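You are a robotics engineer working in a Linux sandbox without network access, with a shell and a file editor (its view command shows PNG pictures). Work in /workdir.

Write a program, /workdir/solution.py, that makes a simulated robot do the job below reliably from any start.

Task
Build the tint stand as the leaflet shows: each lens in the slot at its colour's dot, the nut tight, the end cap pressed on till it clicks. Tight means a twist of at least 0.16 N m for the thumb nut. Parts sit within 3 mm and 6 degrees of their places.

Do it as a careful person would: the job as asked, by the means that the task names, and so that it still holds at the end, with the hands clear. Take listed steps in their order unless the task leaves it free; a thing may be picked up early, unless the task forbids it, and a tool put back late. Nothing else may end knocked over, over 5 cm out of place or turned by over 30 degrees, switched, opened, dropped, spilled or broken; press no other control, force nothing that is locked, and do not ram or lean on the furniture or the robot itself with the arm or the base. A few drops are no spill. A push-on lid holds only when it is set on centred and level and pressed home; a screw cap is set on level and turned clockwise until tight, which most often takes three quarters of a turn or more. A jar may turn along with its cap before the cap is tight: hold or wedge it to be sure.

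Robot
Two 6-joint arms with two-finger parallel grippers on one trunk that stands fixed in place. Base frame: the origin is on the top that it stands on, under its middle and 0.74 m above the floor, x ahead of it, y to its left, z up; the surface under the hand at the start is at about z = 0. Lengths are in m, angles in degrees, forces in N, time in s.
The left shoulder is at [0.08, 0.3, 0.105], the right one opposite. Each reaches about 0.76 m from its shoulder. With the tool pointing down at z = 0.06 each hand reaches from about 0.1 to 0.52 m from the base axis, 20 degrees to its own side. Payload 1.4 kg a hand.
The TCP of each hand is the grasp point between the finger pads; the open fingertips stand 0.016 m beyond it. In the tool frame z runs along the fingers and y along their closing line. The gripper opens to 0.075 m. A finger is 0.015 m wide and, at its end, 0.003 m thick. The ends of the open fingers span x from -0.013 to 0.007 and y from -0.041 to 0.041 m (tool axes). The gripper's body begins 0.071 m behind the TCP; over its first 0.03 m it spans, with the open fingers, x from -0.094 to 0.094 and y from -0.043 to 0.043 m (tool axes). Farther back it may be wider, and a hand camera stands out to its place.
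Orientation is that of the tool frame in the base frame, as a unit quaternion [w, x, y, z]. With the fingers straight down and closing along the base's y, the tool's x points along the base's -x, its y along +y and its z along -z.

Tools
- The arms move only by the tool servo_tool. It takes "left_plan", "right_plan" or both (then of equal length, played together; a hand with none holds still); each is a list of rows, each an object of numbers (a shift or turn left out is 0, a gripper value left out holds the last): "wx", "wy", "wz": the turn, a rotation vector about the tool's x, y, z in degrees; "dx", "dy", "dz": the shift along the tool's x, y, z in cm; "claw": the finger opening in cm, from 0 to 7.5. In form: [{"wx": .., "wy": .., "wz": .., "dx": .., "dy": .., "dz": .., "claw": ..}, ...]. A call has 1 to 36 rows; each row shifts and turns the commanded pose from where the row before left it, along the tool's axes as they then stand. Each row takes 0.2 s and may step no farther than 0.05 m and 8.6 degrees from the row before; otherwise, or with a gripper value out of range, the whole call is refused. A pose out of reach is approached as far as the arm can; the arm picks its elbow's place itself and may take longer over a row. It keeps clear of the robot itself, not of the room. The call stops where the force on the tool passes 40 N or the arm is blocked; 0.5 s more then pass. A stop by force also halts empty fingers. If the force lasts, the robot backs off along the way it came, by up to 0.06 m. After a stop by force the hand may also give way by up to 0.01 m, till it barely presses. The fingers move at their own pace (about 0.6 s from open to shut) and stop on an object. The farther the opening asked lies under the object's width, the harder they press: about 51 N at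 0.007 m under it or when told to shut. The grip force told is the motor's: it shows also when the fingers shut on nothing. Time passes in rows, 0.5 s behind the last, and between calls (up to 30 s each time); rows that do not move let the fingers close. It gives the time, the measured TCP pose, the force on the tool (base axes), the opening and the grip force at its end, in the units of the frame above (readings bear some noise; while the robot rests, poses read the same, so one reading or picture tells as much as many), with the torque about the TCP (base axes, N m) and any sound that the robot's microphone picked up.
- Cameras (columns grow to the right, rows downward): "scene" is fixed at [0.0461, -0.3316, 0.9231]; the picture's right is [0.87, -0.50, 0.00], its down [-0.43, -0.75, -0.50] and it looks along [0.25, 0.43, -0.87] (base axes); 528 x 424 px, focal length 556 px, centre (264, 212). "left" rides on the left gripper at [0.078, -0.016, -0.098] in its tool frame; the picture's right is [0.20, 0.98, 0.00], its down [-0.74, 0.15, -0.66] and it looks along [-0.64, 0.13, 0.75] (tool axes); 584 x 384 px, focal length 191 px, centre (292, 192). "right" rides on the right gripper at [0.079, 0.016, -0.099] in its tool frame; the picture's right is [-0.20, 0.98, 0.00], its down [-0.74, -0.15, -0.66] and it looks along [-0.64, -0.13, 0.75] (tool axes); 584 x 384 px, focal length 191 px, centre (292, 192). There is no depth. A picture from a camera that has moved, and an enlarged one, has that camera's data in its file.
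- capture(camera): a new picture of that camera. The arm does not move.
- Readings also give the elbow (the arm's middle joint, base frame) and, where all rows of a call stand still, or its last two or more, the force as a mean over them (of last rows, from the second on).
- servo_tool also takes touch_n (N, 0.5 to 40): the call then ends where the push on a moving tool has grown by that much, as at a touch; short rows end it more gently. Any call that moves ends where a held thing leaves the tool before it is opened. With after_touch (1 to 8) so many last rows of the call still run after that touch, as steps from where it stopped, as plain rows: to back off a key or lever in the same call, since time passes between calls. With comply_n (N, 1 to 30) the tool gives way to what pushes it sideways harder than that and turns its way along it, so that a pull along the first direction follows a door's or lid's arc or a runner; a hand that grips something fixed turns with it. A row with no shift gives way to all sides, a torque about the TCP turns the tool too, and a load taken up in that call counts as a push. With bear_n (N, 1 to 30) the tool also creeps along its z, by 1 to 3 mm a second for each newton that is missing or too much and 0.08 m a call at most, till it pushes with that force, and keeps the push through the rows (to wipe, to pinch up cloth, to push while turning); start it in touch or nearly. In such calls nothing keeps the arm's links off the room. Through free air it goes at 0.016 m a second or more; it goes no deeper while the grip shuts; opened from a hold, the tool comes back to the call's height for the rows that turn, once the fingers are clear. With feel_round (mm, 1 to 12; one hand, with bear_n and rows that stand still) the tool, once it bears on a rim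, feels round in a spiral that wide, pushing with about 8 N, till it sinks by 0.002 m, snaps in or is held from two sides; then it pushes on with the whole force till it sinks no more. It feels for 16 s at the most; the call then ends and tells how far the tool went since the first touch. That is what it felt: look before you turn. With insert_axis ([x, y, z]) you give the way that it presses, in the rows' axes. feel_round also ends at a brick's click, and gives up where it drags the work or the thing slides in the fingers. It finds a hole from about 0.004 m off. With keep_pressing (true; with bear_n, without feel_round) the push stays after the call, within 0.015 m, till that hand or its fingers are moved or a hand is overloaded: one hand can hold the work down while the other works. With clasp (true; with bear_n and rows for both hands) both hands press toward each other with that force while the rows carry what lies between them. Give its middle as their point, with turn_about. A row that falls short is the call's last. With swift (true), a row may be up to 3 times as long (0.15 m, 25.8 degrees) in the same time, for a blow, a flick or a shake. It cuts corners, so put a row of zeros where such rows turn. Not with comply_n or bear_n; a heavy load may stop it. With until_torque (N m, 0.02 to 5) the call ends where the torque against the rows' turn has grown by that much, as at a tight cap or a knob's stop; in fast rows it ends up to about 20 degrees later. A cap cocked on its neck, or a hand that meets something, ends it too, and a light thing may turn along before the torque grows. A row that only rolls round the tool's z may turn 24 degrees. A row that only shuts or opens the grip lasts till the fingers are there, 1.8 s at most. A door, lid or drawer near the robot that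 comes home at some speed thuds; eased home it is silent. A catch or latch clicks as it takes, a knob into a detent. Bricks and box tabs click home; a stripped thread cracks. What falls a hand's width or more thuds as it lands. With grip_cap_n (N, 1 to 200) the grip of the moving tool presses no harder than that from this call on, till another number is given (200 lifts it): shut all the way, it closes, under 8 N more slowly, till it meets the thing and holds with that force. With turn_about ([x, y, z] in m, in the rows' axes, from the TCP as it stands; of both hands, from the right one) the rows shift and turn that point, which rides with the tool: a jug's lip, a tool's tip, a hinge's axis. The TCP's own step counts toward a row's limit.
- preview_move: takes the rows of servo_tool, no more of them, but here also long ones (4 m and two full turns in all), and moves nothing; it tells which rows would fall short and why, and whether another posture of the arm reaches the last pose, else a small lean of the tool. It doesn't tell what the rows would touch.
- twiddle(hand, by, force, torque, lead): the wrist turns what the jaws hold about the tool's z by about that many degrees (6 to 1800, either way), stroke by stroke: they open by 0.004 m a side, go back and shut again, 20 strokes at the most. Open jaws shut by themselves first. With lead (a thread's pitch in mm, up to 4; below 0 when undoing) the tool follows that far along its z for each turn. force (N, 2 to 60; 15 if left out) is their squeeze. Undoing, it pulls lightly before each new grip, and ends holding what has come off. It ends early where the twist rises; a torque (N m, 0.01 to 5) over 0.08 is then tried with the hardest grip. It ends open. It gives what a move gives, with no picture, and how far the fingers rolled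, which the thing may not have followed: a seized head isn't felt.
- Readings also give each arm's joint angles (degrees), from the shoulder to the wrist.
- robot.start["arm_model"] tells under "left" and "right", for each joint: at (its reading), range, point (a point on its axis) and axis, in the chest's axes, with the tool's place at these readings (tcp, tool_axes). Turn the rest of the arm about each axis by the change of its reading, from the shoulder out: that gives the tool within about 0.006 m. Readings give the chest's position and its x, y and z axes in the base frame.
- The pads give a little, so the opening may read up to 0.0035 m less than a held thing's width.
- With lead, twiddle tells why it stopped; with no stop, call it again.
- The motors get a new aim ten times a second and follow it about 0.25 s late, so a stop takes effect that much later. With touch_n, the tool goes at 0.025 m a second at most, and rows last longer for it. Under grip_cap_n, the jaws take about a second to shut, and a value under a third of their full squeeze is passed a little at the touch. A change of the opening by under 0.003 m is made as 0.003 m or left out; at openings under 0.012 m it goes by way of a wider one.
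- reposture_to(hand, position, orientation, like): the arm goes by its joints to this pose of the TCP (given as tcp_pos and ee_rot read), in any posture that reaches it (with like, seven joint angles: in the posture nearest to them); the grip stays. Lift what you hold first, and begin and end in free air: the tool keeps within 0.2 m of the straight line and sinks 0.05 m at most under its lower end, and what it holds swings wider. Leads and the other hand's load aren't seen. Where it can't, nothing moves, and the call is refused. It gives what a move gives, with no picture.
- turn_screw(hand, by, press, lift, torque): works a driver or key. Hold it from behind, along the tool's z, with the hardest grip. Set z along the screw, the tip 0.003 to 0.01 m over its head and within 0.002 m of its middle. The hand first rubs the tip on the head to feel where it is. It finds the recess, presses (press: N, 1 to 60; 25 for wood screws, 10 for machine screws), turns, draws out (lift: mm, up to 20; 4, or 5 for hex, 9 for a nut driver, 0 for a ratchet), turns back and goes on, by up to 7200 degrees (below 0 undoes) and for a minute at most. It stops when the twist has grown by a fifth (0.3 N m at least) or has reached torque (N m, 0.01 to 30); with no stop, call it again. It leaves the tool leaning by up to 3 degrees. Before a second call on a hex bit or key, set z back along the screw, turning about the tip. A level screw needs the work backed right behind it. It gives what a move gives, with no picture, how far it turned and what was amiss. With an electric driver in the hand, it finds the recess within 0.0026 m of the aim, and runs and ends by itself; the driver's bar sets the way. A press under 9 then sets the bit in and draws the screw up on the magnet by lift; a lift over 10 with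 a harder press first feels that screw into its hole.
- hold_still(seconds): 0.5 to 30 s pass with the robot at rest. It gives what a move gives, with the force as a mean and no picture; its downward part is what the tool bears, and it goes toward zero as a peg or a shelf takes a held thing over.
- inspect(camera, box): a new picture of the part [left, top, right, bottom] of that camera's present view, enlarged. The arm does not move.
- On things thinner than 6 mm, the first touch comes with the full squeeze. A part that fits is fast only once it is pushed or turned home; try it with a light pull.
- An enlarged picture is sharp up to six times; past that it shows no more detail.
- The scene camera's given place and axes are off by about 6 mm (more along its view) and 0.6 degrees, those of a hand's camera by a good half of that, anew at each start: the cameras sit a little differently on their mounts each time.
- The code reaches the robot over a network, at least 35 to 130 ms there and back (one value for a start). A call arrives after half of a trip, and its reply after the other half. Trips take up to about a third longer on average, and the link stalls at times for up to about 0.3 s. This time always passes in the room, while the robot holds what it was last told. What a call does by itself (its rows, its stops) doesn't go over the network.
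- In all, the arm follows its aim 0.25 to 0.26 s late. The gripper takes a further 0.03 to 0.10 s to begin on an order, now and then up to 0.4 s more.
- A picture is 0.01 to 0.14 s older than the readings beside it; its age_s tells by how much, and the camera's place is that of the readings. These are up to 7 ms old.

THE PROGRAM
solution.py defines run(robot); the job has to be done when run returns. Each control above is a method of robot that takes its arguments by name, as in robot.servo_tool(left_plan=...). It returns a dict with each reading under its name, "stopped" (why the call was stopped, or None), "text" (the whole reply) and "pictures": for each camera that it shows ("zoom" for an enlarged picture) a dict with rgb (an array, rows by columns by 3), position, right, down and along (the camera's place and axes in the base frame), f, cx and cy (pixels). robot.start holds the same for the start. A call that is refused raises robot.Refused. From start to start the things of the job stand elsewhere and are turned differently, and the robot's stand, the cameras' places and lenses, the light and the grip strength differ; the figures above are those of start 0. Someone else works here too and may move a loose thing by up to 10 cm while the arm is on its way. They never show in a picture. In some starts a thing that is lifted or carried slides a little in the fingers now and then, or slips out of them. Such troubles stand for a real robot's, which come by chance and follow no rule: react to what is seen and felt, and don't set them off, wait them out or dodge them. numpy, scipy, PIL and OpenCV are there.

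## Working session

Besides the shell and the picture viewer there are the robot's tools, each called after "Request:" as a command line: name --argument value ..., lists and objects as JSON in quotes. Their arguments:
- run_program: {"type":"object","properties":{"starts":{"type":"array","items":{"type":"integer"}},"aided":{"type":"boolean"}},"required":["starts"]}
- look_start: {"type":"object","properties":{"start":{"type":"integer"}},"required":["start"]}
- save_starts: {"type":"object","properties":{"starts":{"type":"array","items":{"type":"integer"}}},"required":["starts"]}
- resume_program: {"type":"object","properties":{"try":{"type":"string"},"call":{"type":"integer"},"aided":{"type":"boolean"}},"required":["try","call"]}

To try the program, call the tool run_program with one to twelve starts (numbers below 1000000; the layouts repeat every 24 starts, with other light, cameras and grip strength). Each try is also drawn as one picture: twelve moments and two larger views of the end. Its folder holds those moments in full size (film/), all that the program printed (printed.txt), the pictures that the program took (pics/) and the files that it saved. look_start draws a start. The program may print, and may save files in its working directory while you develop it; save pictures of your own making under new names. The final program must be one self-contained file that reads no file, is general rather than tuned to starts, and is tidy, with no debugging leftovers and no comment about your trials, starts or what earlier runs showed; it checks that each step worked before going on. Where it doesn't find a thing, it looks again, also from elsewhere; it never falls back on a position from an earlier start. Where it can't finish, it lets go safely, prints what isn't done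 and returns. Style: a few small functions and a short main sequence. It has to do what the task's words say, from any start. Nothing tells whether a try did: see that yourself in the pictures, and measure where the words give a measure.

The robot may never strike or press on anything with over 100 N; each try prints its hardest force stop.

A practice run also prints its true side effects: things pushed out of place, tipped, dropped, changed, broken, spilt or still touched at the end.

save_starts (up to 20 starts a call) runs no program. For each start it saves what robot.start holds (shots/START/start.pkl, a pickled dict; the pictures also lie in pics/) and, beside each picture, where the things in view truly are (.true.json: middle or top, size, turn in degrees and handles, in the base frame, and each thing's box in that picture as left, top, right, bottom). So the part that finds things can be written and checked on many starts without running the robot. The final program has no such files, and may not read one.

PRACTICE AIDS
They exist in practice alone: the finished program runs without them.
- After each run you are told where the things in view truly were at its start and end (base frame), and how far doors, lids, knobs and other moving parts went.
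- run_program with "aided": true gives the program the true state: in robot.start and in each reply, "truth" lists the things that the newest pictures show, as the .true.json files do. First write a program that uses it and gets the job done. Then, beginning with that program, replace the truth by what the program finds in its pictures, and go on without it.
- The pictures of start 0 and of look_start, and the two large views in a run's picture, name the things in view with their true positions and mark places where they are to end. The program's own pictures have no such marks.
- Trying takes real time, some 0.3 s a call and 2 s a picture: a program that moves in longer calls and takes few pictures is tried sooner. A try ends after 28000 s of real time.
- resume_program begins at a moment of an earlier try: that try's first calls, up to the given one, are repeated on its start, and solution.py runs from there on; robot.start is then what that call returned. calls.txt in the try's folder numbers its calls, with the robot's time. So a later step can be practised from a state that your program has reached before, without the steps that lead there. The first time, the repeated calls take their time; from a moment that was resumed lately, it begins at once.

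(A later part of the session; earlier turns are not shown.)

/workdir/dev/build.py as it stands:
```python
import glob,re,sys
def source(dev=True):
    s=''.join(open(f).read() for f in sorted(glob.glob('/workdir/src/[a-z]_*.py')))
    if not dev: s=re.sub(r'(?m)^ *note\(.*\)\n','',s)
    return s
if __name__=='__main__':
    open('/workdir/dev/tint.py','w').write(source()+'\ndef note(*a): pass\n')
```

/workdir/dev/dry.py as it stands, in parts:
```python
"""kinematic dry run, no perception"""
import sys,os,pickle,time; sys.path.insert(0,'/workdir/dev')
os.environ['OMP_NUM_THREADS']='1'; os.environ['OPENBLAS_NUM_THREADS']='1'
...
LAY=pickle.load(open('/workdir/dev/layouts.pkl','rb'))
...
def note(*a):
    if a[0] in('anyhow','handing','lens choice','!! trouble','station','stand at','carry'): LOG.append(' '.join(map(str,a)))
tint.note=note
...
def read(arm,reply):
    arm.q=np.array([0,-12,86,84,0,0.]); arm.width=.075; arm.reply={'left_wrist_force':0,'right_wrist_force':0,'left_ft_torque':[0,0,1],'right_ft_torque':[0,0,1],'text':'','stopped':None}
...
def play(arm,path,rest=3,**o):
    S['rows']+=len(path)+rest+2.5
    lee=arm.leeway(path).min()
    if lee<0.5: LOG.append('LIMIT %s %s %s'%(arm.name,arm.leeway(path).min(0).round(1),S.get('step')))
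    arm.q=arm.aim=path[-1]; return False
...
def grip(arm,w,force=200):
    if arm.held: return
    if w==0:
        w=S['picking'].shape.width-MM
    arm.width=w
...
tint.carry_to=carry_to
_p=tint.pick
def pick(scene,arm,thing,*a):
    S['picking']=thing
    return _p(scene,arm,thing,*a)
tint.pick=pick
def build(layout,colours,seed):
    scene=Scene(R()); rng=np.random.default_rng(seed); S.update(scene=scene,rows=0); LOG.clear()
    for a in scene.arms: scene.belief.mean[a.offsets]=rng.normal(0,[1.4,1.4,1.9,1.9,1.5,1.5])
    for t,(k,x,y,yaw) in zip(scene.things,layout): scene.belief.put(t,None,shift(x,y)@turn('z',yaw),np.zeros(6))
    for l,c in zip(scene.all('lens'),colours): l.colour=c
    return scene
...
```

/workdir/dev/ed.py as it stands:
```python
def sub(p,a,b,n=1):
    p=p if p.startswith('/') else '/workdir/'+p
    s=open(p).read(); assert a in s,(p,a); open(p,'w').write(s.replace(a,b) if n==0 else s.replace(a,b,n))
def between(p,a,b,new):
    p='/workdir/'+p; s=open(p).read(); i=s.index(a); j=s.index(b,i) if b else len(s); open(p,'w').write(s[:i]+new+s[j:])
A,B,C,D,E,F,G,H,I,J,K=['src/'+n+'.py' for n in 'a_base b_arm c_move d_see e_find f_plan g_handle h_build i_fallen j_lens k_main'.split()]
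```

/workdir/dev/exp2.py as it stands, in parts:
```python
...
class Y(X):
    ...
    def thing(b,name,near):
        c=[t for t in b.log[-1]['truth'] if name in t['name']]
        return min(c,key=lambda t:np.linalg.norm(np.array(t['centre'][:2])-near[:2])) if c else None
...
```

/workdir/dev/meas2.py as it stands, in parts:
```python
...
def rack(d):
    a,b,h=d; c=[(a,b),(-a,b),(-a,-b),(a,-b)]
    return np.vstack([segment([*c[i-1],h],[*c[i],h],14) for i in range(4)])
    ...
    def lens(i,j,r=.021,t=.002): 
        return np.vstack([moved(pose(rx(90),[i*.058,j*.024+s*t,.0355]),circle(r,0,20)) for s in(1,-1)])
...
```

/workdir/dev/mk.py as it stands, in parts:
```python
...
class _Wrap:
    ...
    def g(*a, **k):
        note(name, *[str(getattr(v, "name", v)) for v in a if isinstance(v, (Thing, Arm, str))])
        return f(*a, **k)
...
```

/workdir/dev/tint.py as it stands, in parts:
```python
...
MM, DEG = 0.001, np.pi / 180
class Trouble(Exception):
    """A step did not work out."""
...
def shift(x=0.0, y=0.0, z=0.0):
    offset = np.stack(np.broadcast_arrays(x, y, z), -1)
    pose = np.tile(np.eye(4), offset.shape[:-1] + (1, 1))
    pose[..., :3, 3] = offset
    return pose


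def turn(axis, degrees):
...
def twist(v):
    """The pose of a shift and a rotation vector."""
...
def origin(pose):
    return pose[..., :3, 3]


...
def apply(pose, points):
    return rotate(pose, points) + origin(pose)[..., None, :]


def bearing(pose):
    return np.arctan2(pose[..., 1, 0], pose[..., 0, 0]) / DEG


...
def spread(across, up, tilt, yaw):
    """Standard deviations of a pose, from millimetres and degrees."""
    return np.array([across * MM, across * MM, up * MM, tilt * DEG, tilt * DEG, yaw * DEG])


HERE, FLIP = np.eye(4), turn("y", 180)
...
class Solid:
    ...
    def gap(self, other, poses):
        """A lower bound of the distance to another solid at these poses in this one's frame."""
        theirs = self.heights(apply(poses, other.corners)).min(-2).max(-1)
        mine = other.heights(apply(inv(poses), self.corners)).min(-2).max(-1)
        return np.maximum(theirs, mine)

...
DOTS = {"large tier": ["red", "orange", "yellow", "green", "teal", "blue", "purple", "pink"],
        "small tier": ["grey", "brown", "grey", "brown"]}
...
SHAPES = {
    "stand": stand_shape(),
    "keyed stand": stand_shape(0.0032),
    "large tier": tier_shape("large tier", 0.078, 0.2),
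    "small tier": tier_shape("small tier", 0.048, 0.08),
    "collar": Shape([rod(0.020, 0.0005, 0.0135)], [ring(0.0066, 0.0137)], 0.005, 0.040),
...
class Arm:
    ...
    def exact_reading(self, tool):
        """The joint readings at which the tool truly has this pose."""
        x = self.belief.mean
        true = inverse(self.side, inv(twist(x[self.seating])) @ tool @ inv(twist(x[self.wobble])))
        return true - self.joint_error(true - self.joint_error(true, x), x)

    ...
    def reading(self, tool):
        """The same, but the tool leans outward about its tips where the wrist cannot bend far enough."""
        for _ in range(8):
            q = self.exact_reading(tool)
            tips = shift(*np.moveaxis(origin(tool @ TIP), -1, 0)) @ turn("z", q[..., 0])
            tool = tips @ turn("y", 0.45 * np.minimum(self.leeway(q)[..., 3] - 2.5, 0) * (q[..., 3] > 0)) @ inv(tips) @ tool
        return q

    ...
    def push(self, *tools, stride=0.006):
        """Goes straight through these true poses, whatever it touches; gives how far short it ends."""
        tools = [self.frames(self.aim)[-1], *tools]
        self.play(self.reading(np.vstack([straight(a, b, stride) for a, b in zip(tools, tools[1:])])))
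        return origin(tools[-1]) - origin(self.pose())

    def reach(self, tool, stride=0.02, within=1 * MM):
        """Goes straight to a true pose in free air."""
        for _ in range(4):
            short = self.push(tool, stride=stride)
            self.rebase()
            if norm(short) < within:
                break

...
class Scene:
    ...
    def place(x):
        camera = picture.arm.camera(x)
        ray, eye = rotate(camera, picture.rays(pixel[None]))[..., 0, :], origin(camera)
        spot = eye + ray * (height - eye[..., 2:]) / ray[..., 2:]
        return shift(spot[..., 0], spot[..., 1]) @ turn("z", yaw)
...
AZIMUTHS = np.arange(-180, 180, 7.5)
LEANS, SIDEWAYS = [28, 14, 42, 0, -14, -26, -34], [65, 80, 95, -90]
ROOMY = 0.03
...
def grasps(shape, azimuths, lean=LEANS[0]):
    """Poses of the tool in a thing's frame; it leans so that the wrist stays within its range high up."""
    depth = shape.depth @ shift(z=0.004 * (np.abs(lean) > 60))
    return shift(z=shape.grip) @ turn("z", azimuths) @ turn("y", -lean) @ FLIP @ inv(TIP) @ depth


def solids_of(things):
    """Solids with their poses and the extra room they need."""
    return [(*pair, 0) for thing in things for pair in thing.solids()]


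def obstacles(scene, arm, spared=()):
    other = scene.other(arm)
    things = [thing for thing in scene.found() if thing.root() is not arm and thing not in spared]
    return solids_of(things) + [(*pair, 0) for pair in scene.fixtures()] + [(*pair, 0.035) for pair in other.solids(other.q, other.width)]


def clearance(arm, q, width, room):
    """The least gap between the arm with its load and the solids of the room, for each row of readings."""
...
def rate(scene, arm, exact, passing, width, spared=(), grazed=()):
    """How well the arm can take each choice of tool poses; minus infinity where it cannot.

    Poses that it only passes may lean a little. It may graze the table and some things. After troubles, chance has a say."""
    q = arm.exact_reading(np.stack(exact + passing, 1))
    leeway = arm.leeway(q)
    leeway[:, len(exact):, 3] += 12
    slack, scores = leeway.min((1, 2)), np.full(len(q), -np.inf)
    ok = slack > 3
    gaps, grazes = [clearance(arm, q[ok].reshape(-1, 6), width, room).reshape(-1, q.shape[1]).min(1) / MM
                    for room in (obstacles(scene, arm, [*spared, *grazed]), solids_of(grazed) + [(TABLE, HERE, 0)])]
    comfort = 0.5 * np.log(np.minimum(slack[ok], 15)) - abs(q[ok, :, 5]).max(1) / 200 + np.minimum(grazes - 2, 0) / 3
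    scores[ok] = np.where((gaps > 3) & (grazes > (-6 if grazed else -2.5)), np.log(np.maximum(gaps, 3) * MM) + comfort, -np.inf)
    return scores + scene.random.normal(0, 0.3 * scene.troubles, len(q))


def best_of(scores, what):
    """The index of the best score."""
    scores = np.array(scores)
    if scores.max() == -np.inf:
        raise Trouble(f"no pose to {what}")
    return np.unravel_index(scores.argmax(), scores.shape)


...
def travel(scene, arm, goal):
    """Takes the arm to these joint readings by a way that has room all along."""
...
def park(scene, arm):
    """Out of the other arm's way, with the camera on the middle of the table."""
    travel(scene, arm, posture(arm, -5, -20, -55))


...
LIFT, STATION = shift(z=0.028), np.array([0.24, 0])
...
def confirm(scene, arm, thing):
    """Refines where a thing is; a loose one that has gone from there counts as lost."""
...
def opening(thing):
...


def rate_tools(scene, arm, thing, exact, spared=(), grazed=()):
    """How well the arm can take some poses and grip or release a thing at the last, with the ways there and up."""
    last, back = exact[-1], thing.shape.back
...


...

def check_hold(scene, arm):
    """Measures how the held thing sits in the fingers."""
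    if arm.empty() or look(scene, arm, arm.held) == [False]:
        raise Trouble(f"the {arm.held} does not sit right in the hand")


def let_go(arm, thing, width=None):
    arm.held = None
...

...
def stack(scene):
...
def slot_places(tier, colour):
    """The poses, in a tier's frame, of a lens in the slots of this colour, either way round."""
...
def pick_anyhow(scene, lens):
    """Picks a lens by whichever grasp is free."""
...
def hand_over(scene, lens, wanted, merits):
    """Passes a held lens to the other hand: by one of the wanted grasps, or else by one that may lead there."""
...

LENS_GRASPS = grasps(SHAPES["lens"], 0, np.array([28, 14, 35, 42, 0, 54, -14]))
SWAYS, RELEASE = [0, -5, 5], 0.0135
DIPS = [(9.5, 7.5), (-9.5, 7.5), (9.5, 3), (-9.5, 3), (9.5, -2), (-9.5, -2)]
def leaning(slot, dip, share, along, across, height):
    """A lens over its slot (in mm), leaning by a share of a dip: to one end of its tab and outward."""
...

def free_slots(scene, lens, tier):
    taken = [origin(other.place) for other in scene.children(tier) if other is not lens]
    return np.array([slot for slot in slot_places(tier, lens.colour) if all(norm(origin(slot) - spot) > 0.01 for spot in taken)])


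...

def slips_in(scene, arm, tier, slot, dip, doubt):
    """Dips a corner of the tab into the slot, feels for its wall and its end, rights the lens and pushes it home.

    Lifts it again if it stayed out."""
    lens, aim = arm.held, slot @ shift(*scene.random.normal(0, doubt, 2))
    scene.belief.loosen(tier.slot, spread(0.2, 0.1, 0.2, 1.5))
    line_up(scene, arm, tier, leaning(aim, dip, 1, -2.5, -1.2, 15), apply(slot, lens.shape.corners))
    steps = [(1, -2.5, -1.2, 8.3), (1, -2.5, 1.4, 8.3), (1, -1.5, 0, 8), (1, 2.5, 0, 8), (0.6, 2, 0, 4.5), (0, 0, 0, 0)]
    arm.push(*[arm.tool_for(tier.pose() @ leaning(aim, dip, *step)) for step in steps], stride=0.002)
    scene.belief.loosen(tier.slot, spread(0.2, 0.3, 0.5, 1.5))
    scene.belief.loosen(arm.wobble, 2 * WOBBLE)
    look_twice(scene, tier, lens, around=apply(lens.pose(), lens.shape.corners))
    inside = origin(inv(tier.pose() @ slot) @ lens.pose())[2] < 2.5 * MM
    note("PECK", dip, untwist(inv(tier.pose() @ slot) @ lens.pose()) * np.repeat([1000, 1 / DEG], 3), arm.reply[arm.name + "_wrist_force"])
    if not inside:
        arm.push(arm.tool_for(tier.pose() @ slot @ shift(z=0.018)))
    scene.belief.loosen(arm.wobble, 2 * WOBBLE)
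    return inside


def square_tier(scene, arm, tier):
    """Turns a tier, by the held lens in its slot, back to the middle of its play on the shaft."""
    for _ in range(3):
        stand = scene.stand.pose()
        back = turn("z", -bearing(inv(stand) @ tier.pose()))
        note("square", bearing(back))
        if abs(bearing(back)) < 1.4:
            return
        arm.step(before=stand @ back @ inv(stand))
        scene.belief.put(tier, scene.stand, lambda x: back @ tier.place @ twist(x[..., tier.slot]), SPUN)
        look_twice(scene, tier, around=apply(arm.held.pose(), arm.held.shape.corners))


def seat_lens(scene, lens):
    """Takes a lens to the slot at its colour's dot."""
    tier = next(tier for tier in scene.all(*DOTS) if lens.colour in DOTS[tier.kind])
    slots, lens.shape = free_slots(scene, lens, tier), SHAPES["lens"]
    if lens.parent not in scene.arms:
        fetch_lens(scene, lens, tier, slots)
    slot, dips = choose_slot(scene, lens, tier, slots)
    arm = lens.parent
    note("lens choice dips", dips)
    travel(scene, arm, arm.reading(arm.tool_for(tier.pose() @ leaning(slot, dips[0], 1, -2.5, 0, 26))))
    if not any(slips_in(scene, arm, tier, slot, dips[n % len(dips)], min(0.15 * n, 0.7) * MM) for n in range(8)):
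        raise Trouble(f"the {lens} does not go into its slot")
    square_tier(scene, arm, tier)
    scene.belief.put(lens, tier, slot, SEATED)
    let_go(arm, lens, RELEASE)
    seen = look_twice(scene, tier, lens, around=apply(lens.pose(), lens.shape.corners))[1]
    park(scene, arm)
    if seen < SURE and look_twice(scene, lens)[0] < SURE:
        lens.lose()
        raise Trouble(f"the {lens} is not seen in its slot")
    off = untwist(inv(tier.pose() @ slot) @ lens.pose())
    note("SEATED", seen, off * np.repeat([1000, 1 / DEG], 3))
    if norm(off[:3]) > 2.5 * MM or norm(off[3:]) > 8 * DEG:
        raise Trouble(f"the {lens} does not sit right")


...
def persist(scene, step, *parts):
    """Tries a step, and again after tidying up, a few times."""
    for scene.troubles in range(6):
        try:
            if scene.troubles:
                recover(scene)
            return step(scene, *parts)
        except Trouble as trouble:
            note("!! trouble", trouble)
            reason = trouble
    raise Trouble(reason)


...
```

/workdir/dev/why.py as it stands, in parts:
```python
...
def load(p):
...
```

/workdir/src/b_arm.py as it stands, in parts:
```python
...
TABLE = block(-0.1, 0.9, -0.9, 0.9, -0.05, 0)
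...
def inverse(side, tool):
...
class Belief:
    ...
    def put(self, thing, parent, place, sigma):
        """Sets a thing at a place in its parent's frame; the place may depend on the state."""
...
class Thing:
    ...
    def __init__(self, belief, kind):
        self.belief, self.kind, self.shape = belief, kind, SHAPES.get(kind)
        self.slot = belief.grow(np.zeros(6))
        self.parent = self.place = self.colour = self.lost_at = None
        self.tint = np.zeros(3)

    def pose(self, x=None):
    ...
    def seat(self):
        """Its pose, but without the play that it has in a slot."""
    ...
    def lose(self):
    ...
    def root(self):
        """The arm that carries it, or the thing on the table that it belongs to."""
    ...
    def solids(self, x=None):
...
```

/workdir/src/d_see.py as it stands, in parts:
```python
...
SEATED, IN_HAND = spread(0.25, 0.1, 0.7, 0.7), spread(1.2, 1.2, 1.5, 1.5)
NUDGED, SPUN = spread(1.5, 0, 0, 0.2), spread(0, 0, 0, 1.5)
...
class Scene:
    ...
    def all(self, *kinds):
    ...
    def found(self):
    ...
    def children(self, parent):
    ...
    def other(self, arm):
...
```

```bash
cd /workdir && grep -vE '  fit' runs/055_start50/log.txt | tail -60 | cut -c1-230
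```

```text
[1233 2368s] park right
[1234 2370s] check_stand
[1236 2370s] survey
[1247 2396s] stroke False 106.60062486645808 0.0267 [0.02, 0.05, 0.06] [-2.7, 3.8, 10.1] [0]
[1249 2398s] H 0.16539996737006404 [('spind', 0.0), ('large', -6.0), ('small', -9.0)] [0, 0, 0, 0, 5, 0, 0, 0, 0, 0, 0, 0]
[1252 2411s] stroke False 107.73309075967407 0.0279 [0.01, 0.0, 0.1] [-2.3, 3.4, 4.7] [0]
[1256 2424s] stroke False 107.38539360969084 0.026 [-0.04, 0.09, 0.1] [-2.2, 5.0, 5.3] [0]
[1260 2439s] stroke False 107.89910825188412 0.0273 [0.02, -0.01, 0.13] [-3.3, 3.0, 5.7] [0]
[1262 2441s] H 0.16457540821572283 [('spind', 0.0), ('large', -7.0), ('small', -9.0)] [0, 0, 0, 0, 5, 0, 0, 0, 4, 0, 0, 0]
[1265 2455s] stroke False 107.88350998201724 0.026 [0.1, -0.02, 0.08] [-3.7, 3.9, 3.1] [0]
[1269 2470s] stroke False 107.57033759485874 0.0276 [0.1, -0.05, 0.08] [-3.8, 2.9, 6.8] [0]
[1273 2485s] stroke False 106.68319345988988 0.0264 [-0.04, 0.02, 0.11] [-1.7, 5.6, 7.1] [0]
[1275 2486s] H 0.1639985985407943 [('spind', -1.0), ('large', -7.0), ('small', -9.0)] [4, 0, 0, 0, 0, 5, 0, 0, 5, 0, 0, 0]
[1278 2499s] stroke False 108.31235962752446 0.0257 [0.07, 0.0, 0.03] [-1.9, 2.4, 7.0] [0]
[1282 2515s] stroke False 106.59751337252392 0.0264 [0.11, 0.01, 0.12] [-2.4, 4.8, 6.2] [0]
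[1286 2530s] stroke False 107.48243067574597 0.0279 [0.0, -0.01, 0.1] [-3.7, 2.9, 6.1] [0]
[1288 2532s] H 0.1634226959382176 [('spind', -1.0), ('large', -7.0), ('small', -9.0)] [5, 0, 0, 0, 0, 0, 0, 0, 5, 0, 0, 0]
[1291 2547s] stroke False 107.80752037563082 0.0279 [0.06, -0.05, 0.08] [-3.3, 4.8, 7.6] [0]
[1294 2556s] !! trouble missed the nut
[1294 2556s] recover
[1294 2556s] clear_hands
[1296 2560s] park left
[1298 2575s] park right
[1299 2577s] check_stand
[1301 2577s] survey
[1311 2603s] stroke False 107.08150411138267 0.0279 [-0.02, 0.01, 0.07] [-1.0, -4.7, 2.0] [0]
[1313 2605s] H 0.16530876628237715 [('spind', -1.0), ('large', -7.0), ('small', -9.0)] [5, 0, 0, 0, 0, 0, 0, 0, 0, 0, 0, 0]
[1316 2618s] stroke False 107.12353105500712 0.026 [-0.04, 0.09, 0.09] [-1.2, -4.8, 1.0] [0]
[1320 2632s] stroke False 106.94549836680999 0.0273 [0.02, 0.07, 0.09] [-1.6, -4.6, 0.9] [0]
[1324 2648s] stroke False 107.08001857482759 0.0276 [-0.03, 0.06, 0.11] [-2.1, -4.5, 3.8] [0]
[1326 2650s] H 0.16483820706941957 [('spind', -1.0), ('large', -8.0), ('small', -9.0)] [5, 0, 0, 0, 0, 0, 0, 0, 0, 0, 0, 0]
[1329 2663s] stroke False 107.60069596200216 0.0279 [0.03, 0.09, 0.09] [-1.9, -4.7, -0.5] [0]
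[1333 2677s] stroke False 106.82038128771453 0.0273 [-0.05, 0.04, 0.11] [-2.1, -5.3, 3.4] [0]
[1336 2686s] !! trouble missed the nut
[1336 2686s] recover
[1336 2686s] clear_hands
[1338 2690s] park left
[1339 2691s] park right
[1340 2695s] check_stand
[1342 2695s] survey
[1350 2711s] !! trouble missed the nut
[1350 2711s] recover
[1350 2711s] clear_hands
[1352 2715s] park left
[1353 2717s] park right
[1354 2720s] check_stand
[1356 2720s] survey
[1366 2744s] stroke False 106.78813622177192 0.0257 [0.03, -0.02, 0.11] [-3.7, 4.2, 2.6] [0]
[1368 2746s] H 0.16556412150423053 [('spind', -1.0), ('large', -8.0), ('small', -9.0)] [5, 0, 0, 0, 0, 0, 0, 0, 0, 0, 0, 0]
[1371 2758s] stroke False 107.43814052114462 0.0276 [0.0, 0.03, 0.06] [-4.8, 2.8, 0.5] [0]
[1375 2772s] stroke False 107.73589702787751 0.0273 [0.05, 0.0, 0.07] [-4.5, 3.0, 3.4] [0]
[1379 2787s] stroke False 107.67410273535626 0.026 [-0.03, -0.05, 0.07] [-3.5, 2.6, 1.5] [0]
[1381 2788s] H 0.16474507273257652 [('spind', -1.0), ('large', -8.0), ('small', -9.0)] [0, 5, 0, 0, 0, 5, 0, 4, 0, 0, 0, 0]
[1384 2802s] stroke False 107.6836887556384 0.0279 [0.04, -0.03, 0.06] [-3.4, 2.9, 1.8] [0]
[1388 2818s] stroke False 107.68673403175136 0.0273 [0.1, 0.05, 0.07] [-2.7, 3.5, 7.4] [0]
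[1391 2827s] !! trouble missed the nut
[1391 2827s] !! FAILED nut
[1391 2827s] clear_hands
[1393 2831s] park left
[1394 2835s] park right
```

```bash
cd /workdir && cat > /tmp/e2.py <<'E'
import sys; sys.path.insert(0,'/workdir/dev')
from ed import *
sub(B,'self.parent = self.place = self.colour = self.lost_at = None','self.parent = self.place = self.colour = self.lost_at = self.home = None')
sub(F,'[28, 14, 42, 0, -14, -26, -34]','[28, 14, 42, 0, -14, -26, -34, 52, -42]')
between(G,'def pick(scene','def check_hold','''def take_hold(scene, arm, thing, grasp):
    """Grips a thing with the tool at this pose in its frame."""
    arm.grip(opening(thing))
    travel(scene, arm, arm.reading(thing.seat() @ grasp @ thing.shape.back))
    for back in 0.02, 0:
        before = origin(thing.pose())
        confirm(scene, arm, thing)
        if norm(origin(thing.pose()) - before) > 0.02:
            raise Trouble(f"the {thing} has moved")
        arm.reach(thing.seat() @ grasp @ shift(z=-back), within=0.002)
    arm.grip(0)
    if abs(arm.width - thing.shape.width + MM) > 0.0024:
        let_go(arm, thing)
        if thing.kind == "lens" and thing.parent not in scene.arms and scene.troubles:
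            thing.lose()
        raise Trouble(f"missed the {thing}")


def pick(scene, arm, thing, grasp, sway=HERE):
    """Grips a thing, and lifts it a little or has the other hand let go of it."""
    giver = thing.parent
    take_hold(scene, arm, thing, sway @ grasp)
    scene.belief.put(thing, arm, inv(grasp), IN_HAND * (thing.shape.width > 0.01 or [1, 0.25, 1, 0.4, 1, 0.4]))
    arm.held, arm.held_width = thing, arm.width
    if giver in scene.arms:
        let_go(giver, thing, giver.width + 0.012)
        park(scene, giver)
    else:
        arm.reach(LIFT @ arm.pose(), 0.01, 0.005)
    check_hold(scene, arm)


''')
between(J,'LENS_GRASPS =','DIPS =','''LENS_GRASPS = turn("z", [[0], [180]]) @ grasps(SHAPES["lens"], 0, np.array([28, 14, 35, 42, 0, 54, -14]))
SWAYS, RELEASE = np.array([0, -5, 5]), 0.0135
TIER_SEATS = {"large tier": 0.028, "small tier": 0.086}
''')
between(J,'def free_slots','def slips_in','''def free_slots(scene, lens):
    """The tier that a lens belongs to and the poses in it that are still open to the lens."""
    tier = next(tier for tier in scene.all(*DOTS) if lens.colour in DOTS[tier.kind])
    taken = [origin(other.place) for other in scene.children(tier) if other is not lens]
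    return tier, np.array([slot for slot in slot_places(tier, lens.colour) if all(norm(origin(slot) - spot) > 0.01 for spot in taken)])


def rate_slots(scene, arm, lens, holds):
    """How well the arm can seat a lens: by grasp, dip and free slot."""
    tier, slots = free_slots(scene, lens)
    base = tier.pose() if tier.parent is scene.stand else scene.stand.pose() @ shift(z=TIER_SEATS[tier.kind])
    dipped = base @ np.array([leaning(slots, dip, 1, 0, 0, 10) for dip in DIPS]) @ holds[:, None, None]
    seated = np.broadcast_to(base @ slots @ holds[:, None, None], dipped.shape)
    others = [thing for thing in stack(scene) if thing not in (tier, lens)]
    return rate_tools(scene, arm, lens, [dipped, seated], [tier], others) + np.array(DIPS)[:, 1:] / 5


def rate_leans(scene, lens):
    """How well a lens can be seated with the usual grasps: by arm, side and lean."""
    scores = np.array([rate_slots(scene, arm, lens, LENS_GRASPS[0]).max((1, 2)) for arm in scene.arms])
    return (scores - 0.2 * np.arange(scores.shape[1]))[:, None].repeat(2, 1)


def rate_picks(scene, lens, sway=HERE):
    """How well a lens can be picked with the usual grasps: by arm, side and lean."""
    return np.array([rate_tools(scene, arm, lens, [lens.seat() @ sway @ LENS_GRASPS], [lens.parent]) for arm in scene.arms])


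def picks_at(scene, rack, place):
    """How well each lens of a rack could be picked if that stood at another place."""
    before, rack.place = rack.place, place @ inv(rack.pose()) @ rack.place
    block_, others = rack.shape.solids[0], solids_of(thing for thing in scene.found() if thing.root() is not rack)
    free = all(block_.gap(solid, inv(place) @ pose) > 0.005 for solid, pose, _ in others)
    scores = np.array([rate_picks(scene, lens) if free else np.full((2, *LENS_GRASPS.shape[:2]), -np.inf) for lens in scene.children(rack)])
    rack.place = before
    return scores


def draw_rack(scene, rack):
    """Where some lenses of a rack are out of reach, slides it a little by one that is not."""
    lenses = scene.children(rack)
    merits, now = np.array([rate_leans(scene, lens) for lens in lenses]), np.array([rate_picks(scene, lens) for lens in lenses])
    worth = lambda picks: np.maximum((picks + merits).max((1, 2, 3)), -30)
    if worth(now).min() > -30:
        return
    rack.home = rack.pose() if rack.home is None else rack.home
    places = rack.home @ (turn("z", AZIMUTHS[::4]) @ shift(0.036) @ turn("z", -AZIMUTHS[::4]))[:, None] @ turn("z", np.arange(-20, 21, 10))
    places = places.reshape(-1, 4, 4)
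    then = np.array([picks_at(scene, rack, place) for place in places])
    gains = np.array([worth(picks).sum() - worth(now).sum() for picks in then])
    scores = np.where(gains > 15, gains, -np.inf)[:, None, None, None, None] + now + then
    note("draw", worth(now).round(1), gains.max().round(1), scores.max().round(1))
    if scores.max() > -np.inf:
        p, k, a, *g = best_of(scores, "draw the rack")
        arm, move = scene.arms[a], places[p] @ inv(rack.pose())
        note("draw", lenses[k], arm.name, g, origin(places[p]) - origin(rack.pose()), bearing(move), worth(then[p]).round(1))
        take_hold(scene, arm, lenses[k], LENS_GRASPS[tuple(g)])
        arm.push(*shift(z=0.002) @ np.array([HERE, move]) @ arm.pose())
        scene.belief.put(rack, None, places[p], spread(3, 0.2, 0.1, 3))
        let_go(arm, lenses[k])
        confirm(scene, arm, rack)
        park(scene, arm)


def fetch_lens(scene, lens):
    """Picks a lens, if possible with the arm, from the side and at the lean that suit one of its slots too.

    A lens has play in its rack, so a hand at the end of its reach may sway it a little."""
    if lens.parent in scene.all("rack"):
        draw_rack(scene, lens.parent)
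    scores = np.array([rate_picks(scene, lens, turn("x", sway)) - abs(sway) / 4 for sway in SWAYS]) + np.maximum(rate_leans(scene, lens), -30)
    if scores.max() == -np.inf:
        return pick_anyhow(scene, lens)
    s, a, *g = best_of(scores, f"move the {lens}")
    note("lens choice", a, g[1], SWAYS[s], scores.max().round(1))
    pick(scene, scene.arms[a], lens, LENS_GRASPS[tuple(g)], turn("x", SWAYS[s]))


def choose_slot(scene, lens):
    """Gives the tier, the slot and the dips that suit the held lens, after passing it between the hands if need be."""
    tier, slots = free_slots(scene, lens)
    for _ in range(4):
        arm, grasp, lens.shape = lens.parent, inv(lens.pose()) @ lens.parent.pose(), SHAPES["lens"]
        scores = rate_slots(scene, arm, lens, grasp[None])[0]
        if abs(grasp[1, 1]) > 0.9 and grasp[2, 2] < -0.5 and scores.max() > -np.inf:
            k = scores.max(0).argmax()
            return tier, slots[k], [DIPS[d] for d in np.argsort(-scores[:, k])[:2] if scores[d, k] > -np.inf]
        hand_over(scene, lens, np.vstack(LENS_GRASPS), rate_leans(scene, lens)[int(arm is scene.arms[0])].ravel())
    raise Trouble(f"no pose to seat the {lens}")


''')
sub(J,'''    tier = next(tier for tier in scene.all(*DOTS) if lens.colour in DOTS[tier.kind])
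    slots, lens.shape = free_slots(scene, lens, tier), SHAPES["lens"]
    if lens.parent not in scene.arms:
        fetch_lens(scene, lens, tier, slots)
    slot, dips = choose_slot(scene, lens, tier, slots)
''','''    lens.shape = SHAPES["lens"]
    if lens.parent not in scene.arms:
        fetch_lens(scene, lens)
    tier, slot, dips = choose_slot(scene, lens)
''')
between(F,'    q = arm.exact_reading(np.stack(exact + passing, 1))','def best_of','''    tools = np.stack(exact + passing, -3)
    q = arm.exact_reading(tools)
    leeway = arm.leeway(q)
    leeway[..., len(exact):, 3] += 12
    slack, scores = leeway.min((-2, -1)), np.full(tools.shape[:-3], -np.inf)
    ok = slack > 3
    if ok.any():
        gaps, grazes = [clearance(arm, q[ok].reshape(-1, 6), width, room).reshape(ok.sum(), -1).min(1) / MM
                        for room in (obstacles(scene, arm, [*spared, *grazed]), solids_of(grazed) + [(TABLE, HERE, 0)])]
        comfort = 0.5 * np.log(np.minimum(slack[ok], 15)) - abs(q[ok][..., 5]).max(1) / 200 + np.minimum(grazes - 2, 0) / 3
        scores[ok] = np.where((gaps > 3) & (grazes > (-6 if grazed else -2.5)), np.log(np.maximum(gaps, 3) * MM) + comfort, -np.inf)
    return scores + scene.random.normal(0, 0.3 * min(scene.troubles, 4), scores.shape)


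''')
sub(J,'tier.place @ twist(x[..., tier.slot]), SPUN)','tier.place @ twist(x[..., tier.slot]), SPUN * (1 + abs(bearing(back)) / 4))')
sub(K,'for scene.troubles in range(6):','for scene.troubles in range(9):')
sub('dev/dry.py','''_p=tint.pick
def pick(scene,arm,thing,*a):
    S['picking']=thing
    return _p(scene,arm,thing,*a)
tint.pick=pick''','''_p=tint.take_hold
def take_hold(scene,arm,thing,*a):
    S['picking']=thing
    return _p(scene,arm,thing,*a)
tint.take_hold=take_hold''')
sub('dev/dry.py',"'stand at','carry')","'stand at','carry','draw')")
sub('dev/dry.py',"if lee<0.5:","if lee<-3:")
E
python3 /tmp/e2.py; python3 dev/build.py; (timeout 500 python3 dev/dry.py 14 15 0 8 > /tmp/d1.txt 2>&1 & timeout 500 python3 dev/dry.py 20 22 3 5 > /tmp/d2.txt 2>&1; wait); cut -c1-260 /tmp/d1.txt /tmp/d2.txt
```

```text
14 ok 21s rows 930s
     0 0 0 -3.1 | 1 0 0 -3.5 | 0 0 0 -5.2 | 1 0 0 -3.6 | 0 0 0 -3.6 | 1 0 0 -3.7 | 0 0 0 -3.3 | 1 0 0 -3.6 | 1 3 0 -5.1 | 0 3 0 -5.1 | 1 5 0 -4.5 | 1 5 0 -4.0
     station [0.24 0.  ] 0.08228352972957328 []
     carry stand [ 0.285 -0.038] [0.24 0.  ]
     stand at [ 0.24 -0.    0.  ] -150.0000002126351
     carry stand [ 0.24 -0.  ] [0.24 0.  ]
     stand at [ 0.24 -0.    0.  ] 179.99999984137676
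     draw [ -3.6  -6.   -5.7 -30.  -30.  -30. ] 80.9 75.5
     draw blue lens left [np.int64(1), np.int64(0)] [-0.035  0.009  0.   ] -20.0 [-3.1 -5.1 -3.3 -3.6 -5.2 -4. ]
15 ok 30s rows 974s
     0 0 0 -3.5 | 1 0 0 -3.5 | 0 0 0 -3.2 | 0 0 0 -3.3 | 0 2 0 -5.0 | 1 0 0 -3.2 | 0 0 0 -4.3 | 1 0 0 -3.6 | 1 5 0 -4.3 | 0 3 0 -4.8 | 1 0 0 -5.2 | 0 0 0 -5.4
     station [0.225 0.005] -0.018287297068338842 ['cap']
     carry cap [0.32  0.029] [0.36 0.14]
     carry stand [0.263 0.336] [0.225 0.005]
     stand at [0.225 0.005 0.   ] -74.99999994314449
     carry stand [0.225 0.005] [0.225 0.005]
     stand at [0.225 0.005 0.   ] -89.99999994188987
     carry small tier [0.121 0.133] [0.3  0.28]
0 ok 20s rows 942s
     0 1 0 -3.7 | 1 0 0 -3.3 | 0 0 0 -3.7 | 1 0 0 -3.6 | 0 0 0 -4.5 | 1 0 0 -3.5 | 0 0 0 -3.2 | 1 0 0 -3.4 | 1 0 0 -5.3 | 0 6 0 -5.3 | 0 5 0 -4.2 | 0 5 0 -4.5
     station [0.23  0.005] 0.047970951118718075 ['small tier', 'collar']
     carry small tier [0.119 0.084] [0.28 0.34]
     carry collar [0.227 0.034] [0.32 0.52]
     carry stand [0.302 0.169] [0.23  0.005]
     stand at [0.23  0.005 0.   ] 22.500000264623008
     carry stand [0.23  0.005] [0.23  0.005]
     stand at [0.23  0.005 0.   ] -6.927940649944283e-09
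8 ok 27s rows 972s
     0 0 0 -4.4 | 0 0 0 -3.4 | 0 0 0 -3.2 | 0 0 0 -3.1 | 0 0 0 -3.0 | 1 0 0 -3.4 | 0 0 0 -3.4 | 1 0 -5 -5.1 | 1 5 0 -4.4 | 0 3 0 -4.6 | 0 3 0 -5.0 | 0 3 0 -5.0
     station [0.235 0.02 ] 0.06961531689885361 ['small tier']
     carry small tier [ 0.255 -0.008] [ 0.34 -0.2 ]
     carry stand [0.317 0.211] [0.235 0.02 ]
     stand at [0.235 0.02  0.   ] 105.00000003061321
     carry stand [0.235 0.02 ] [0.235 0.02 ]
     stand at [0.235 0.02  0.   ] 90.00000003033746
     carry large tier [0.159 0.534] [0.3  0.32]
20 ok 23s rows 1032s
     0 0 0 -4.9 | 1 0 0 -4.6 | 0 0 0 -3.5 | 1 0 0 -3.4 | 0 0 0 -3.3 | 1 0 0 -3.4 | 0 0 0 -3.7 | 1 2 0 -4.3 | 1 3 0 -5.5 | 0 3 0 -4.8 | 1 3 0 -5.1 | 0 3 0 -5.0
     station [0.24 0.  ] 0.05038234300462868 ['spacer']
     carry spacer [ 0.222 -0.015] [ 0.28 -0.2 ]
     carry stand [ 0.325 -0.069] [0.24 0.  ]
     stand at [ 0.24 -0.    0.  ] 134.99999992404275
     carry stand [ 0.24 -0.  ] [0.24 0.  ]
     stand at [0.24 0.   0.  ] 90.00000069922561
     carry large tier [0.256 0.172] [0.28 0.4 ]
     carry nut [ 0.136 -0.324] [ 0.28 -0.4 ]
22 ok 23s rows 973s
     0 0 0 -5.5 | 1 0 0 -3.4 | 0 0 0 -3.5 | 0 0 0 -3.1 | 0 0 0 -3.1 | 1 0 0 -3.4 | 0 0 0 -3.5 | 1 0 0 -3.5 | 1 5 0 -4.3 | 0 3 0 -4.7 | 0 3 0 -4.8 | 0 3 0 -5.1
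     station [ 0.24  -0.025] -0.001500000000000029 ['collar', 'nut']
     carry collar [ 0.118 -0.024] [ 0.3 -0.3]
     carry nut [0.316 0.031] [0.38 0.36]
     carry stand [0.349 0.143] [ 0.24  -0.025]
     stand at [ 0.24  -0.025  0.   ] 52.500000036186066
     carry stand [ 0.24  -0.025] [ 0.24  -0.025]
     stand at [ 0.24  -0.025  0.   ] 89.999999881019
3 ok 15s rows 953s
     0 0 0 -3.7 | 1 0 0 -3.7 | 0 0 0 -3.4 | 1 0 0 -3.4 | 0 0 0 -3.5 | 1 0 0 -3.3 | 0 0 0 -4.9 | 1 0 0 -3.5 | 0 0 0 -5.3 | 1 3 0 -5.2 | 0 3 0 -5.0 | 1 3 0 -5.0
     station [0.24 0.  ] 0.09099999999999997 ['spacer']
     carry spacer [0.149 0.033] [0.3  0.32]
     carry stand [ 0.295 -0.071] [0.24 0.  ]
     stand at [ 0.24 -0.    0.  ] -75.00000074642094
     carry stand [ 0.24 -0.  ] [0.24 0.  ]
     stand at [0.24 0.   0.  ] -89.99999999991911
5 ok 18s rows 966s
     0 0 0 -3.4 | 1 0 0 -3.2 | 0 0 0 -3.6 | 1 0 0 -3.4 | 0 0 0 -4.8 | 1 0 0 -3.3 | 1 0 0 -4.7 | 1 0 0 -3.2 | 1 3 0 -4.8 | 0 3 0 -4.9 | 1 5 0 -4.3 | 1 3 0 -4.5
     station [0.24 0.  ] 0.06249999999999997 ['drum']
     carry drum [ 0.147 -0.021] [ 0.32 -0.22]
     carry stand [ 0.285 -0.073] [0.24 0.  ]
     stand at [ 0.24 -0.    0.  ] -15.000000578991854
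     carry stand [ 0.24 -0.  ] [0.24 0.  ]
     stand at [0.24 0.   0.  ] 6.032687349438064e-08
     carry small tier [ 0.192 -0.251] [ 0.18 -0.52]
```

```bash
cd /workdir && ls runs/057_start17 runs/057_start17/* | head -40; cat shots/17/pics/000_scene.true.json | python3 -c "
import json,sys
d=json.load(sys.stdin)
d=d if isinstance(d,list) else d.get('things',d)
for t in d: print({k:v for k,v in t.items() if k in('name','centre','yaw','size')})"; python3 - <<'E'
import cv2,numpy as np
ims=[cv2.imread(f'/workdir/shots/17/pics/000_{c}.png') for c in('scene','left','right')]
ims=[cv2.resize(i,(int(i.shape[1]*560/i.shape[0]),560)) for i in ims]
cv2.imwrite('/tmp/a.png',np.hstack(ims))
E
```

```text
runs/057_start17:
pics

runs/057_start17/pics:
000_left.json
000_left.png
000_right.json
000_right.png
000_scene.json
000_scene.png
{'name': 'spindle base', 'centre': [0.481, -0.21, 0.1], 'size': [0.12, 0.12, 0.199], 'yaw': -59.0}
{'name': 'foot collar', 'centre': [0.402, -0.12, 0.007], 'size': [0.04, 0.04, 0.014], 'yaw': 91.0}
{'name': 'sample lens', 'centre': [0.698, -0.383, 0.031], 'size': [0.042, 0.004, 0.05], 'yaw': -49.0}
{'name': 'sample lens', 'centre': [0.216, 0.016, 0.031], 'size': [0.042, 0.004, 0.05], 'yaw': -55.0}
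{'name': 'sample lens', 'centre': [0.624, -0.37, 0.031], 'size': [0.042, 0.004, 0.05], 'yaw': -49.0}
{'name': 'sample lens', 'centre': [0.221, 0.091, 0.031], 'size': [0.042, 0.004, 0.05], 'yaw': -55.0}
{'name': 'sample lens', 'centre': [0.622, -0.295, 0.031], 'size': [0.042, 0.004, 0.05], 'yaw': -49.0}
{'name': 'sample lens', 'centre': [0.149, 0.11, 0.031], 'size': [0.042, 0.004, 0.05], 'yaw': -55.0}
{'name': 'sample lens', 'centre': [0.662, -0.414, 0.031], 'size': [0.042, 0.004, 0.05], 'yaw': -49.0}
{'name': 'sample lens', 'centre': [0.188, 0.138, 0.031], 'size': [0.042, 0.004, 0.05], 'yaw': -55.0}
{'name': 'large tier', 'centre': [0.137, -0.119, 0.015], 'size': [0.156, 0.156, 0.03], 'yaw': 105.0}
{'name': 'sample lens', 'centre': [0.586, -0.326, 0.031], 'size': [0.042, 0.004, 0.05], 'yaw': -49.0}
{'name': 'sample lens', 'centre': [0.182, 0.063, 0.031], 'size': [0.042, 0.004, 0.05], 'yaw': -55.0}
{'name': 'sample lens', 'centre': [0.255, 0.044, 0.031], 'size': [0.042, 0.004, 0.05], 'yaw': -55.0}
{'name': 'sample lens', 'centre': [0.66, -0.339, 0.031], 'size': [0.042, 0.004, 0.05], 'yaw': -49.0}
{'name': 'small tier', 'centre': [0.35, -0.425, 0.015], 'size': [0.096, 0.096, 0.03], 'yaw': -164.0}
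```

View /tmp/a.png

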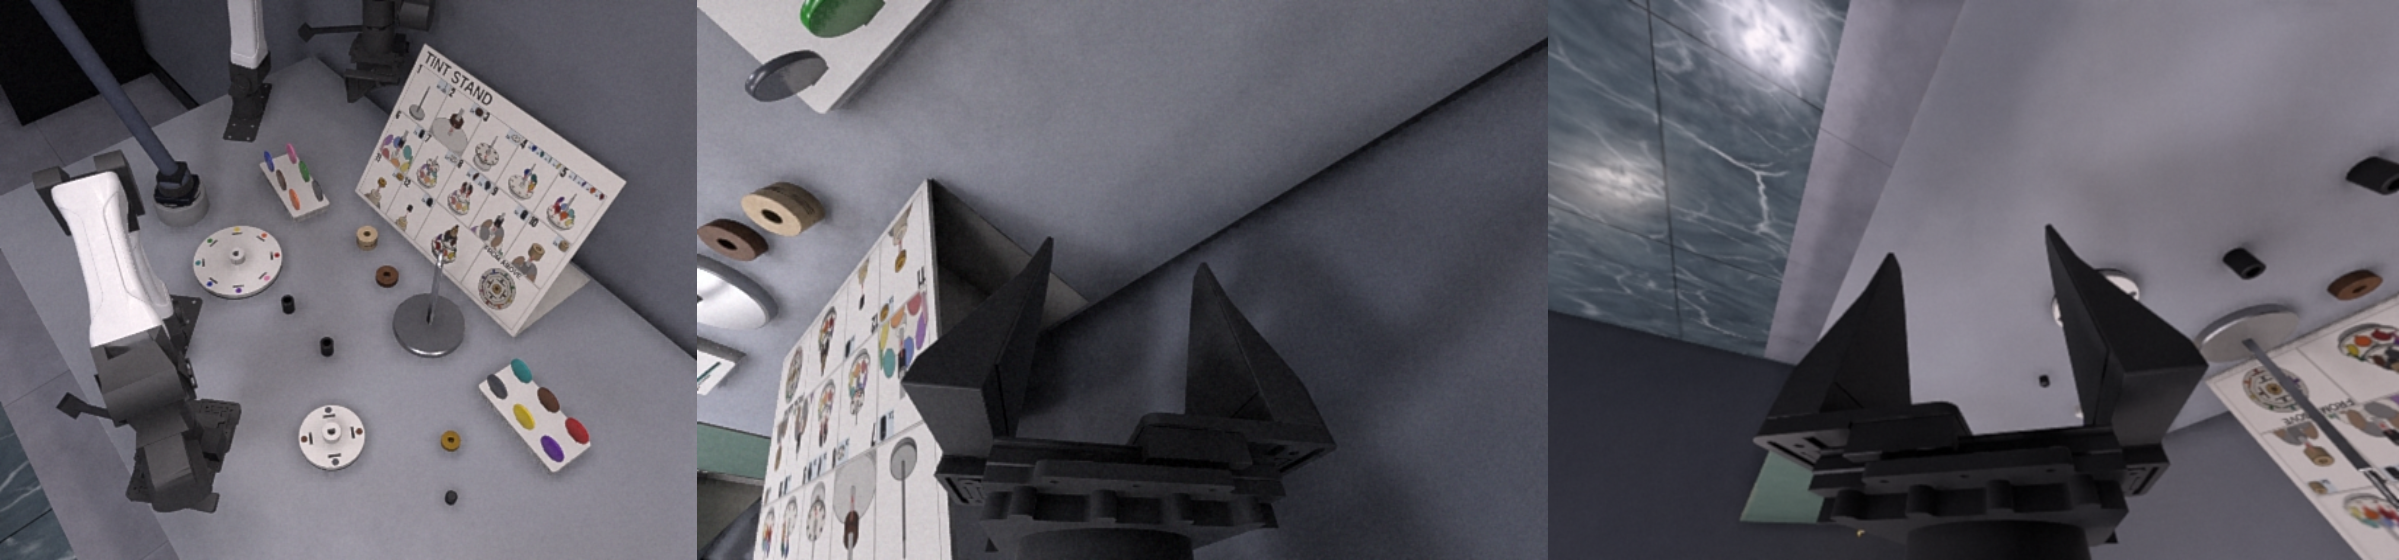

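```bash
cd /workdir && grep -A22 'stop time' runs/056_start17/log.txt | grep -E 'left_(tcp|ee|joint|elbow|wrist)|stopped' | cut -c1-200 | head -40; cat > /tmp/w.py <<'E'
import sys; sys.path.insert(0,'/workdir/dev')
from dry import *
import re
print(LAY[17][0][5])
L=shift(*LAY[17][0][5][1:3])@turn('z',LAY[17][0][5][3])
scene=build(*LAY[17],17); arm=scene.arms[0]; scene.belief.mean[arm.offsets]=0
t=open('/workdir/runs/056_start17/log.txt').read()
for p,r in zip(re.findall(r'left_tcp_pos: (\[.*?\])',t),re.findall(r'left_ee_rot: (\[.*?\])',t)):
    w,x,y,z=eval(r); q=inverse(1,twist([*eval(p),*Rotation.from_quat([x,y,z,w]).as_rotvec()]))
    print(q.round(0),[round(apply(inv(L)@pose,s.corners)[:,0].max(),3) for s,pose in arm.solids(q,.013)])
for k in range(24): print(k,LAY[k][0][5],end='; ')
E
python3 /tmp/w.py
```

```text
left_tcp_pos: [0.2856, 0.2697, 0.2613]
left_ee_rot: [0.199, 0.039, 0.962, -0.182]
left_wrist_force: [0.4, -4.0, 1.2]
left_joint angles: [-8.4, -12.4, 0.0, 85.8, 86.5, 65.5, -8.6]
left_elbow: [0.024, 0.2949, 0.363]
stopped in row 19 (left hand): the arm was blocked (forearm on something outside); the commanded pose is now the measured one
left_tcp_pos: [0.2858, 0.269, 0.2631]
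left_ee_rot: [0.2, 0.012, 0.961, -0.188]
left_wrist_force: [-2.3, -5.2, -4.6]
left_joint angles: [-9.0, -12.6, 0.0, 85.8, 86.3, 65.1, -5.8]
left_elbow: [0.0231, 0.2941, 0.3631]
left_tcp_pos: [0.2884, 0.2696, 0.2618]
left_ee_rot: [0.206, 0.048, 0.961, -0.18]
left_wrist_force: [-2.7, -3.1, -1.1]
left_joint angles: [-8.2, -12.3, 0.0, 85.7, 85.9, 65.4, -9.4]
left_elbow: [0.0241, 0.2949, 0.3631]
left_tcp_pos: [0.2913, 0.2715, 0.2606]
left_ee_rot: [0.214, 0.074, 0.959, -0.172]
left_wrist_force: [0.2, -1.1, -0.2]
left_joint angles: [-7.9, -12.4, 0.0, 85.9, 85.0, 65.7, -12.1]
left_elbow: [0.0241, 0.2951, 0.363]
left_tcp_pos: [0.2878, 0.2708, 0.2618]
left_ee_rot: [0.208, 0.059, 0.96, -0.178]
left_wrist_force: [0.0, -0.9, 1.3]
left_joint angles: [-8.2, -12.3, 0.0, 85.5, 86.1, 65.5, -10.7]
left_elbow: [0.024, 0.2948, 0.363]
left_tcp_pos: [0.2922, 0.2723, 0.2587]
left_ee_rot: [0.213, 0.087, 0.959, -0.167]
left_wrist_force: [-1.8, -2.0, -1.8]
left_joint angles: [-7.5, -12.1, 0.0, 86.0, 84.9, 66.1, -13.4]
left_elbow: [0.0251, 0.295, 0.3631]
['leaflet', 0.49, -0.065, 46]
[  8. -12.  86.  87. -25.  -9.] [np.float64(0.033), np.float64(0.182), np.float64(0.193), np.float64(0.124), np.float64(0.149), np.float64(0.181), np.float64(0.182), np.float64(0.108), np.float64(0.125), np.float64(0.153), np.float64(0.183), np.float64(0.194), np.float64(0.187), np.float64(0.127), np.float64(0.054)]
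[  9. -13.  86.  86. -25.  -6.] [np.float64(0.032), np.float64(0.181), np.float64(0.193), np.float64(0.124), np.float64(0.149), np.float64(0.183), np.float64(0.184), np.float64(0.109), np.float64(0.127), np.float64(0.156), np.float64(0.184), np.float64(0.195), np.float64(0.187), np.float64(0.125), np.float64(0.05)]
[  8. -12.  86.  86. -25.  -9.] [np.float64(0.033), np.float64(0.181), np.float64(0.193), np.float64(0.126), np.float64(0.15), np.float64(0.182), np.float64(0.182), np.float64(0.11), np.float64(0.126), np.float64(0.153), np.float64(0.183), np.float64(0.194), np.float64(0.186), np.float64(0.128), np.float64(0.056)]
[  8. -12.  86.  85. -24. -12.] [np.float64(0.033), np.float64(0.181), np.float64(0.193), np.float64(0.128), np.float64(0.152), np.float64(0.181), np.float64(0.182), np.float64(0.111), np.float64(0.127), np.float64(0.152), np.float64(0.183), np.float64(0.194), np.float64(0.185), np.float64(0.13), np.float64(0.062)]
[  8. -12.  86.  86. -25. -11.] [np.float64(0.033), np.float64(0.181), np.float64(0.193), np.float64(0.126), np.float64(0.15), np.float64(0.181), np.float64(0.181), np.float64(0.109), np.float64(0.125), np.float64(0.152), np.float64(0.182), np.float64(0.194), np.float64(0.185), np.float64(0.128), np.float64(0.058)]
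[  8. -12.  86.  85. -24. -13.] [np.float64(0.033), np.float64(0.181), np.float64(0.193), np.float64(0.129), np.float64(0.152), np.float64(0.181), np.float64(0.181), np.float64(0.112), np.float64(0.126), np.float64(0.151), np.float64(0.182), np.float64(0.194), np.float64(0.185), np.float64(0.132), np.float64(0.064)]
0 ['leaflet', 0.529, 0.098, -3]; 1 ['leaflet', 0.527, 0.013, -3]; 2 ['leaflet', 0.537, 0.155, 1]; 3 ['leaflet', 0.51, 0.082, 2]; 4 ['leaflet', 0.538, -0.023, 0]; 5 ['leaflet', 0.528, -0.065, -1]; 6 ['leaflet', 0.472, -0.1, 2]; 7 ['leaflet', 0.515, 0.002, 1]; 8 ['leaflet', 0.533, 0.329, 1]; 9 ['leaflet', 0.538, -0.132, -1]; 10 ['leaflet', 0.487, 0.076, 2]; 11 ['leaflet', 0.537, 0.0, -2]; 12 ['leaflet', 0.5195, -0.0528, -2.0]; 13 ['leaflet', 0.5311, -0.0435, -2.0]; 14 ['leaflet', 0.5472, -0.1743, 2.0]; 15 ['leaflet', 0.5264, 0.2746, -4.0]; 16 ['leaflet', 0.5491, -0.0616, 1.0]; 17 ['leaflet', 0.49, -0.065, 46]; 18 ['leaflet', 0.5174, 0.0284, -1.0]; 19 ['leaflet', 0.5185, -0.1686, -3.0]; 20 ['leaflet', 0.5507, -0.0203, 1.0]; 21 ['leaflet', 0.5258, 0.1193, -4.0]; 22 ['leaflet', 0.5103, 0.1449, -4.0]; 23 ['leaflet', 0.528, -0.0545, 1.0]; 
```

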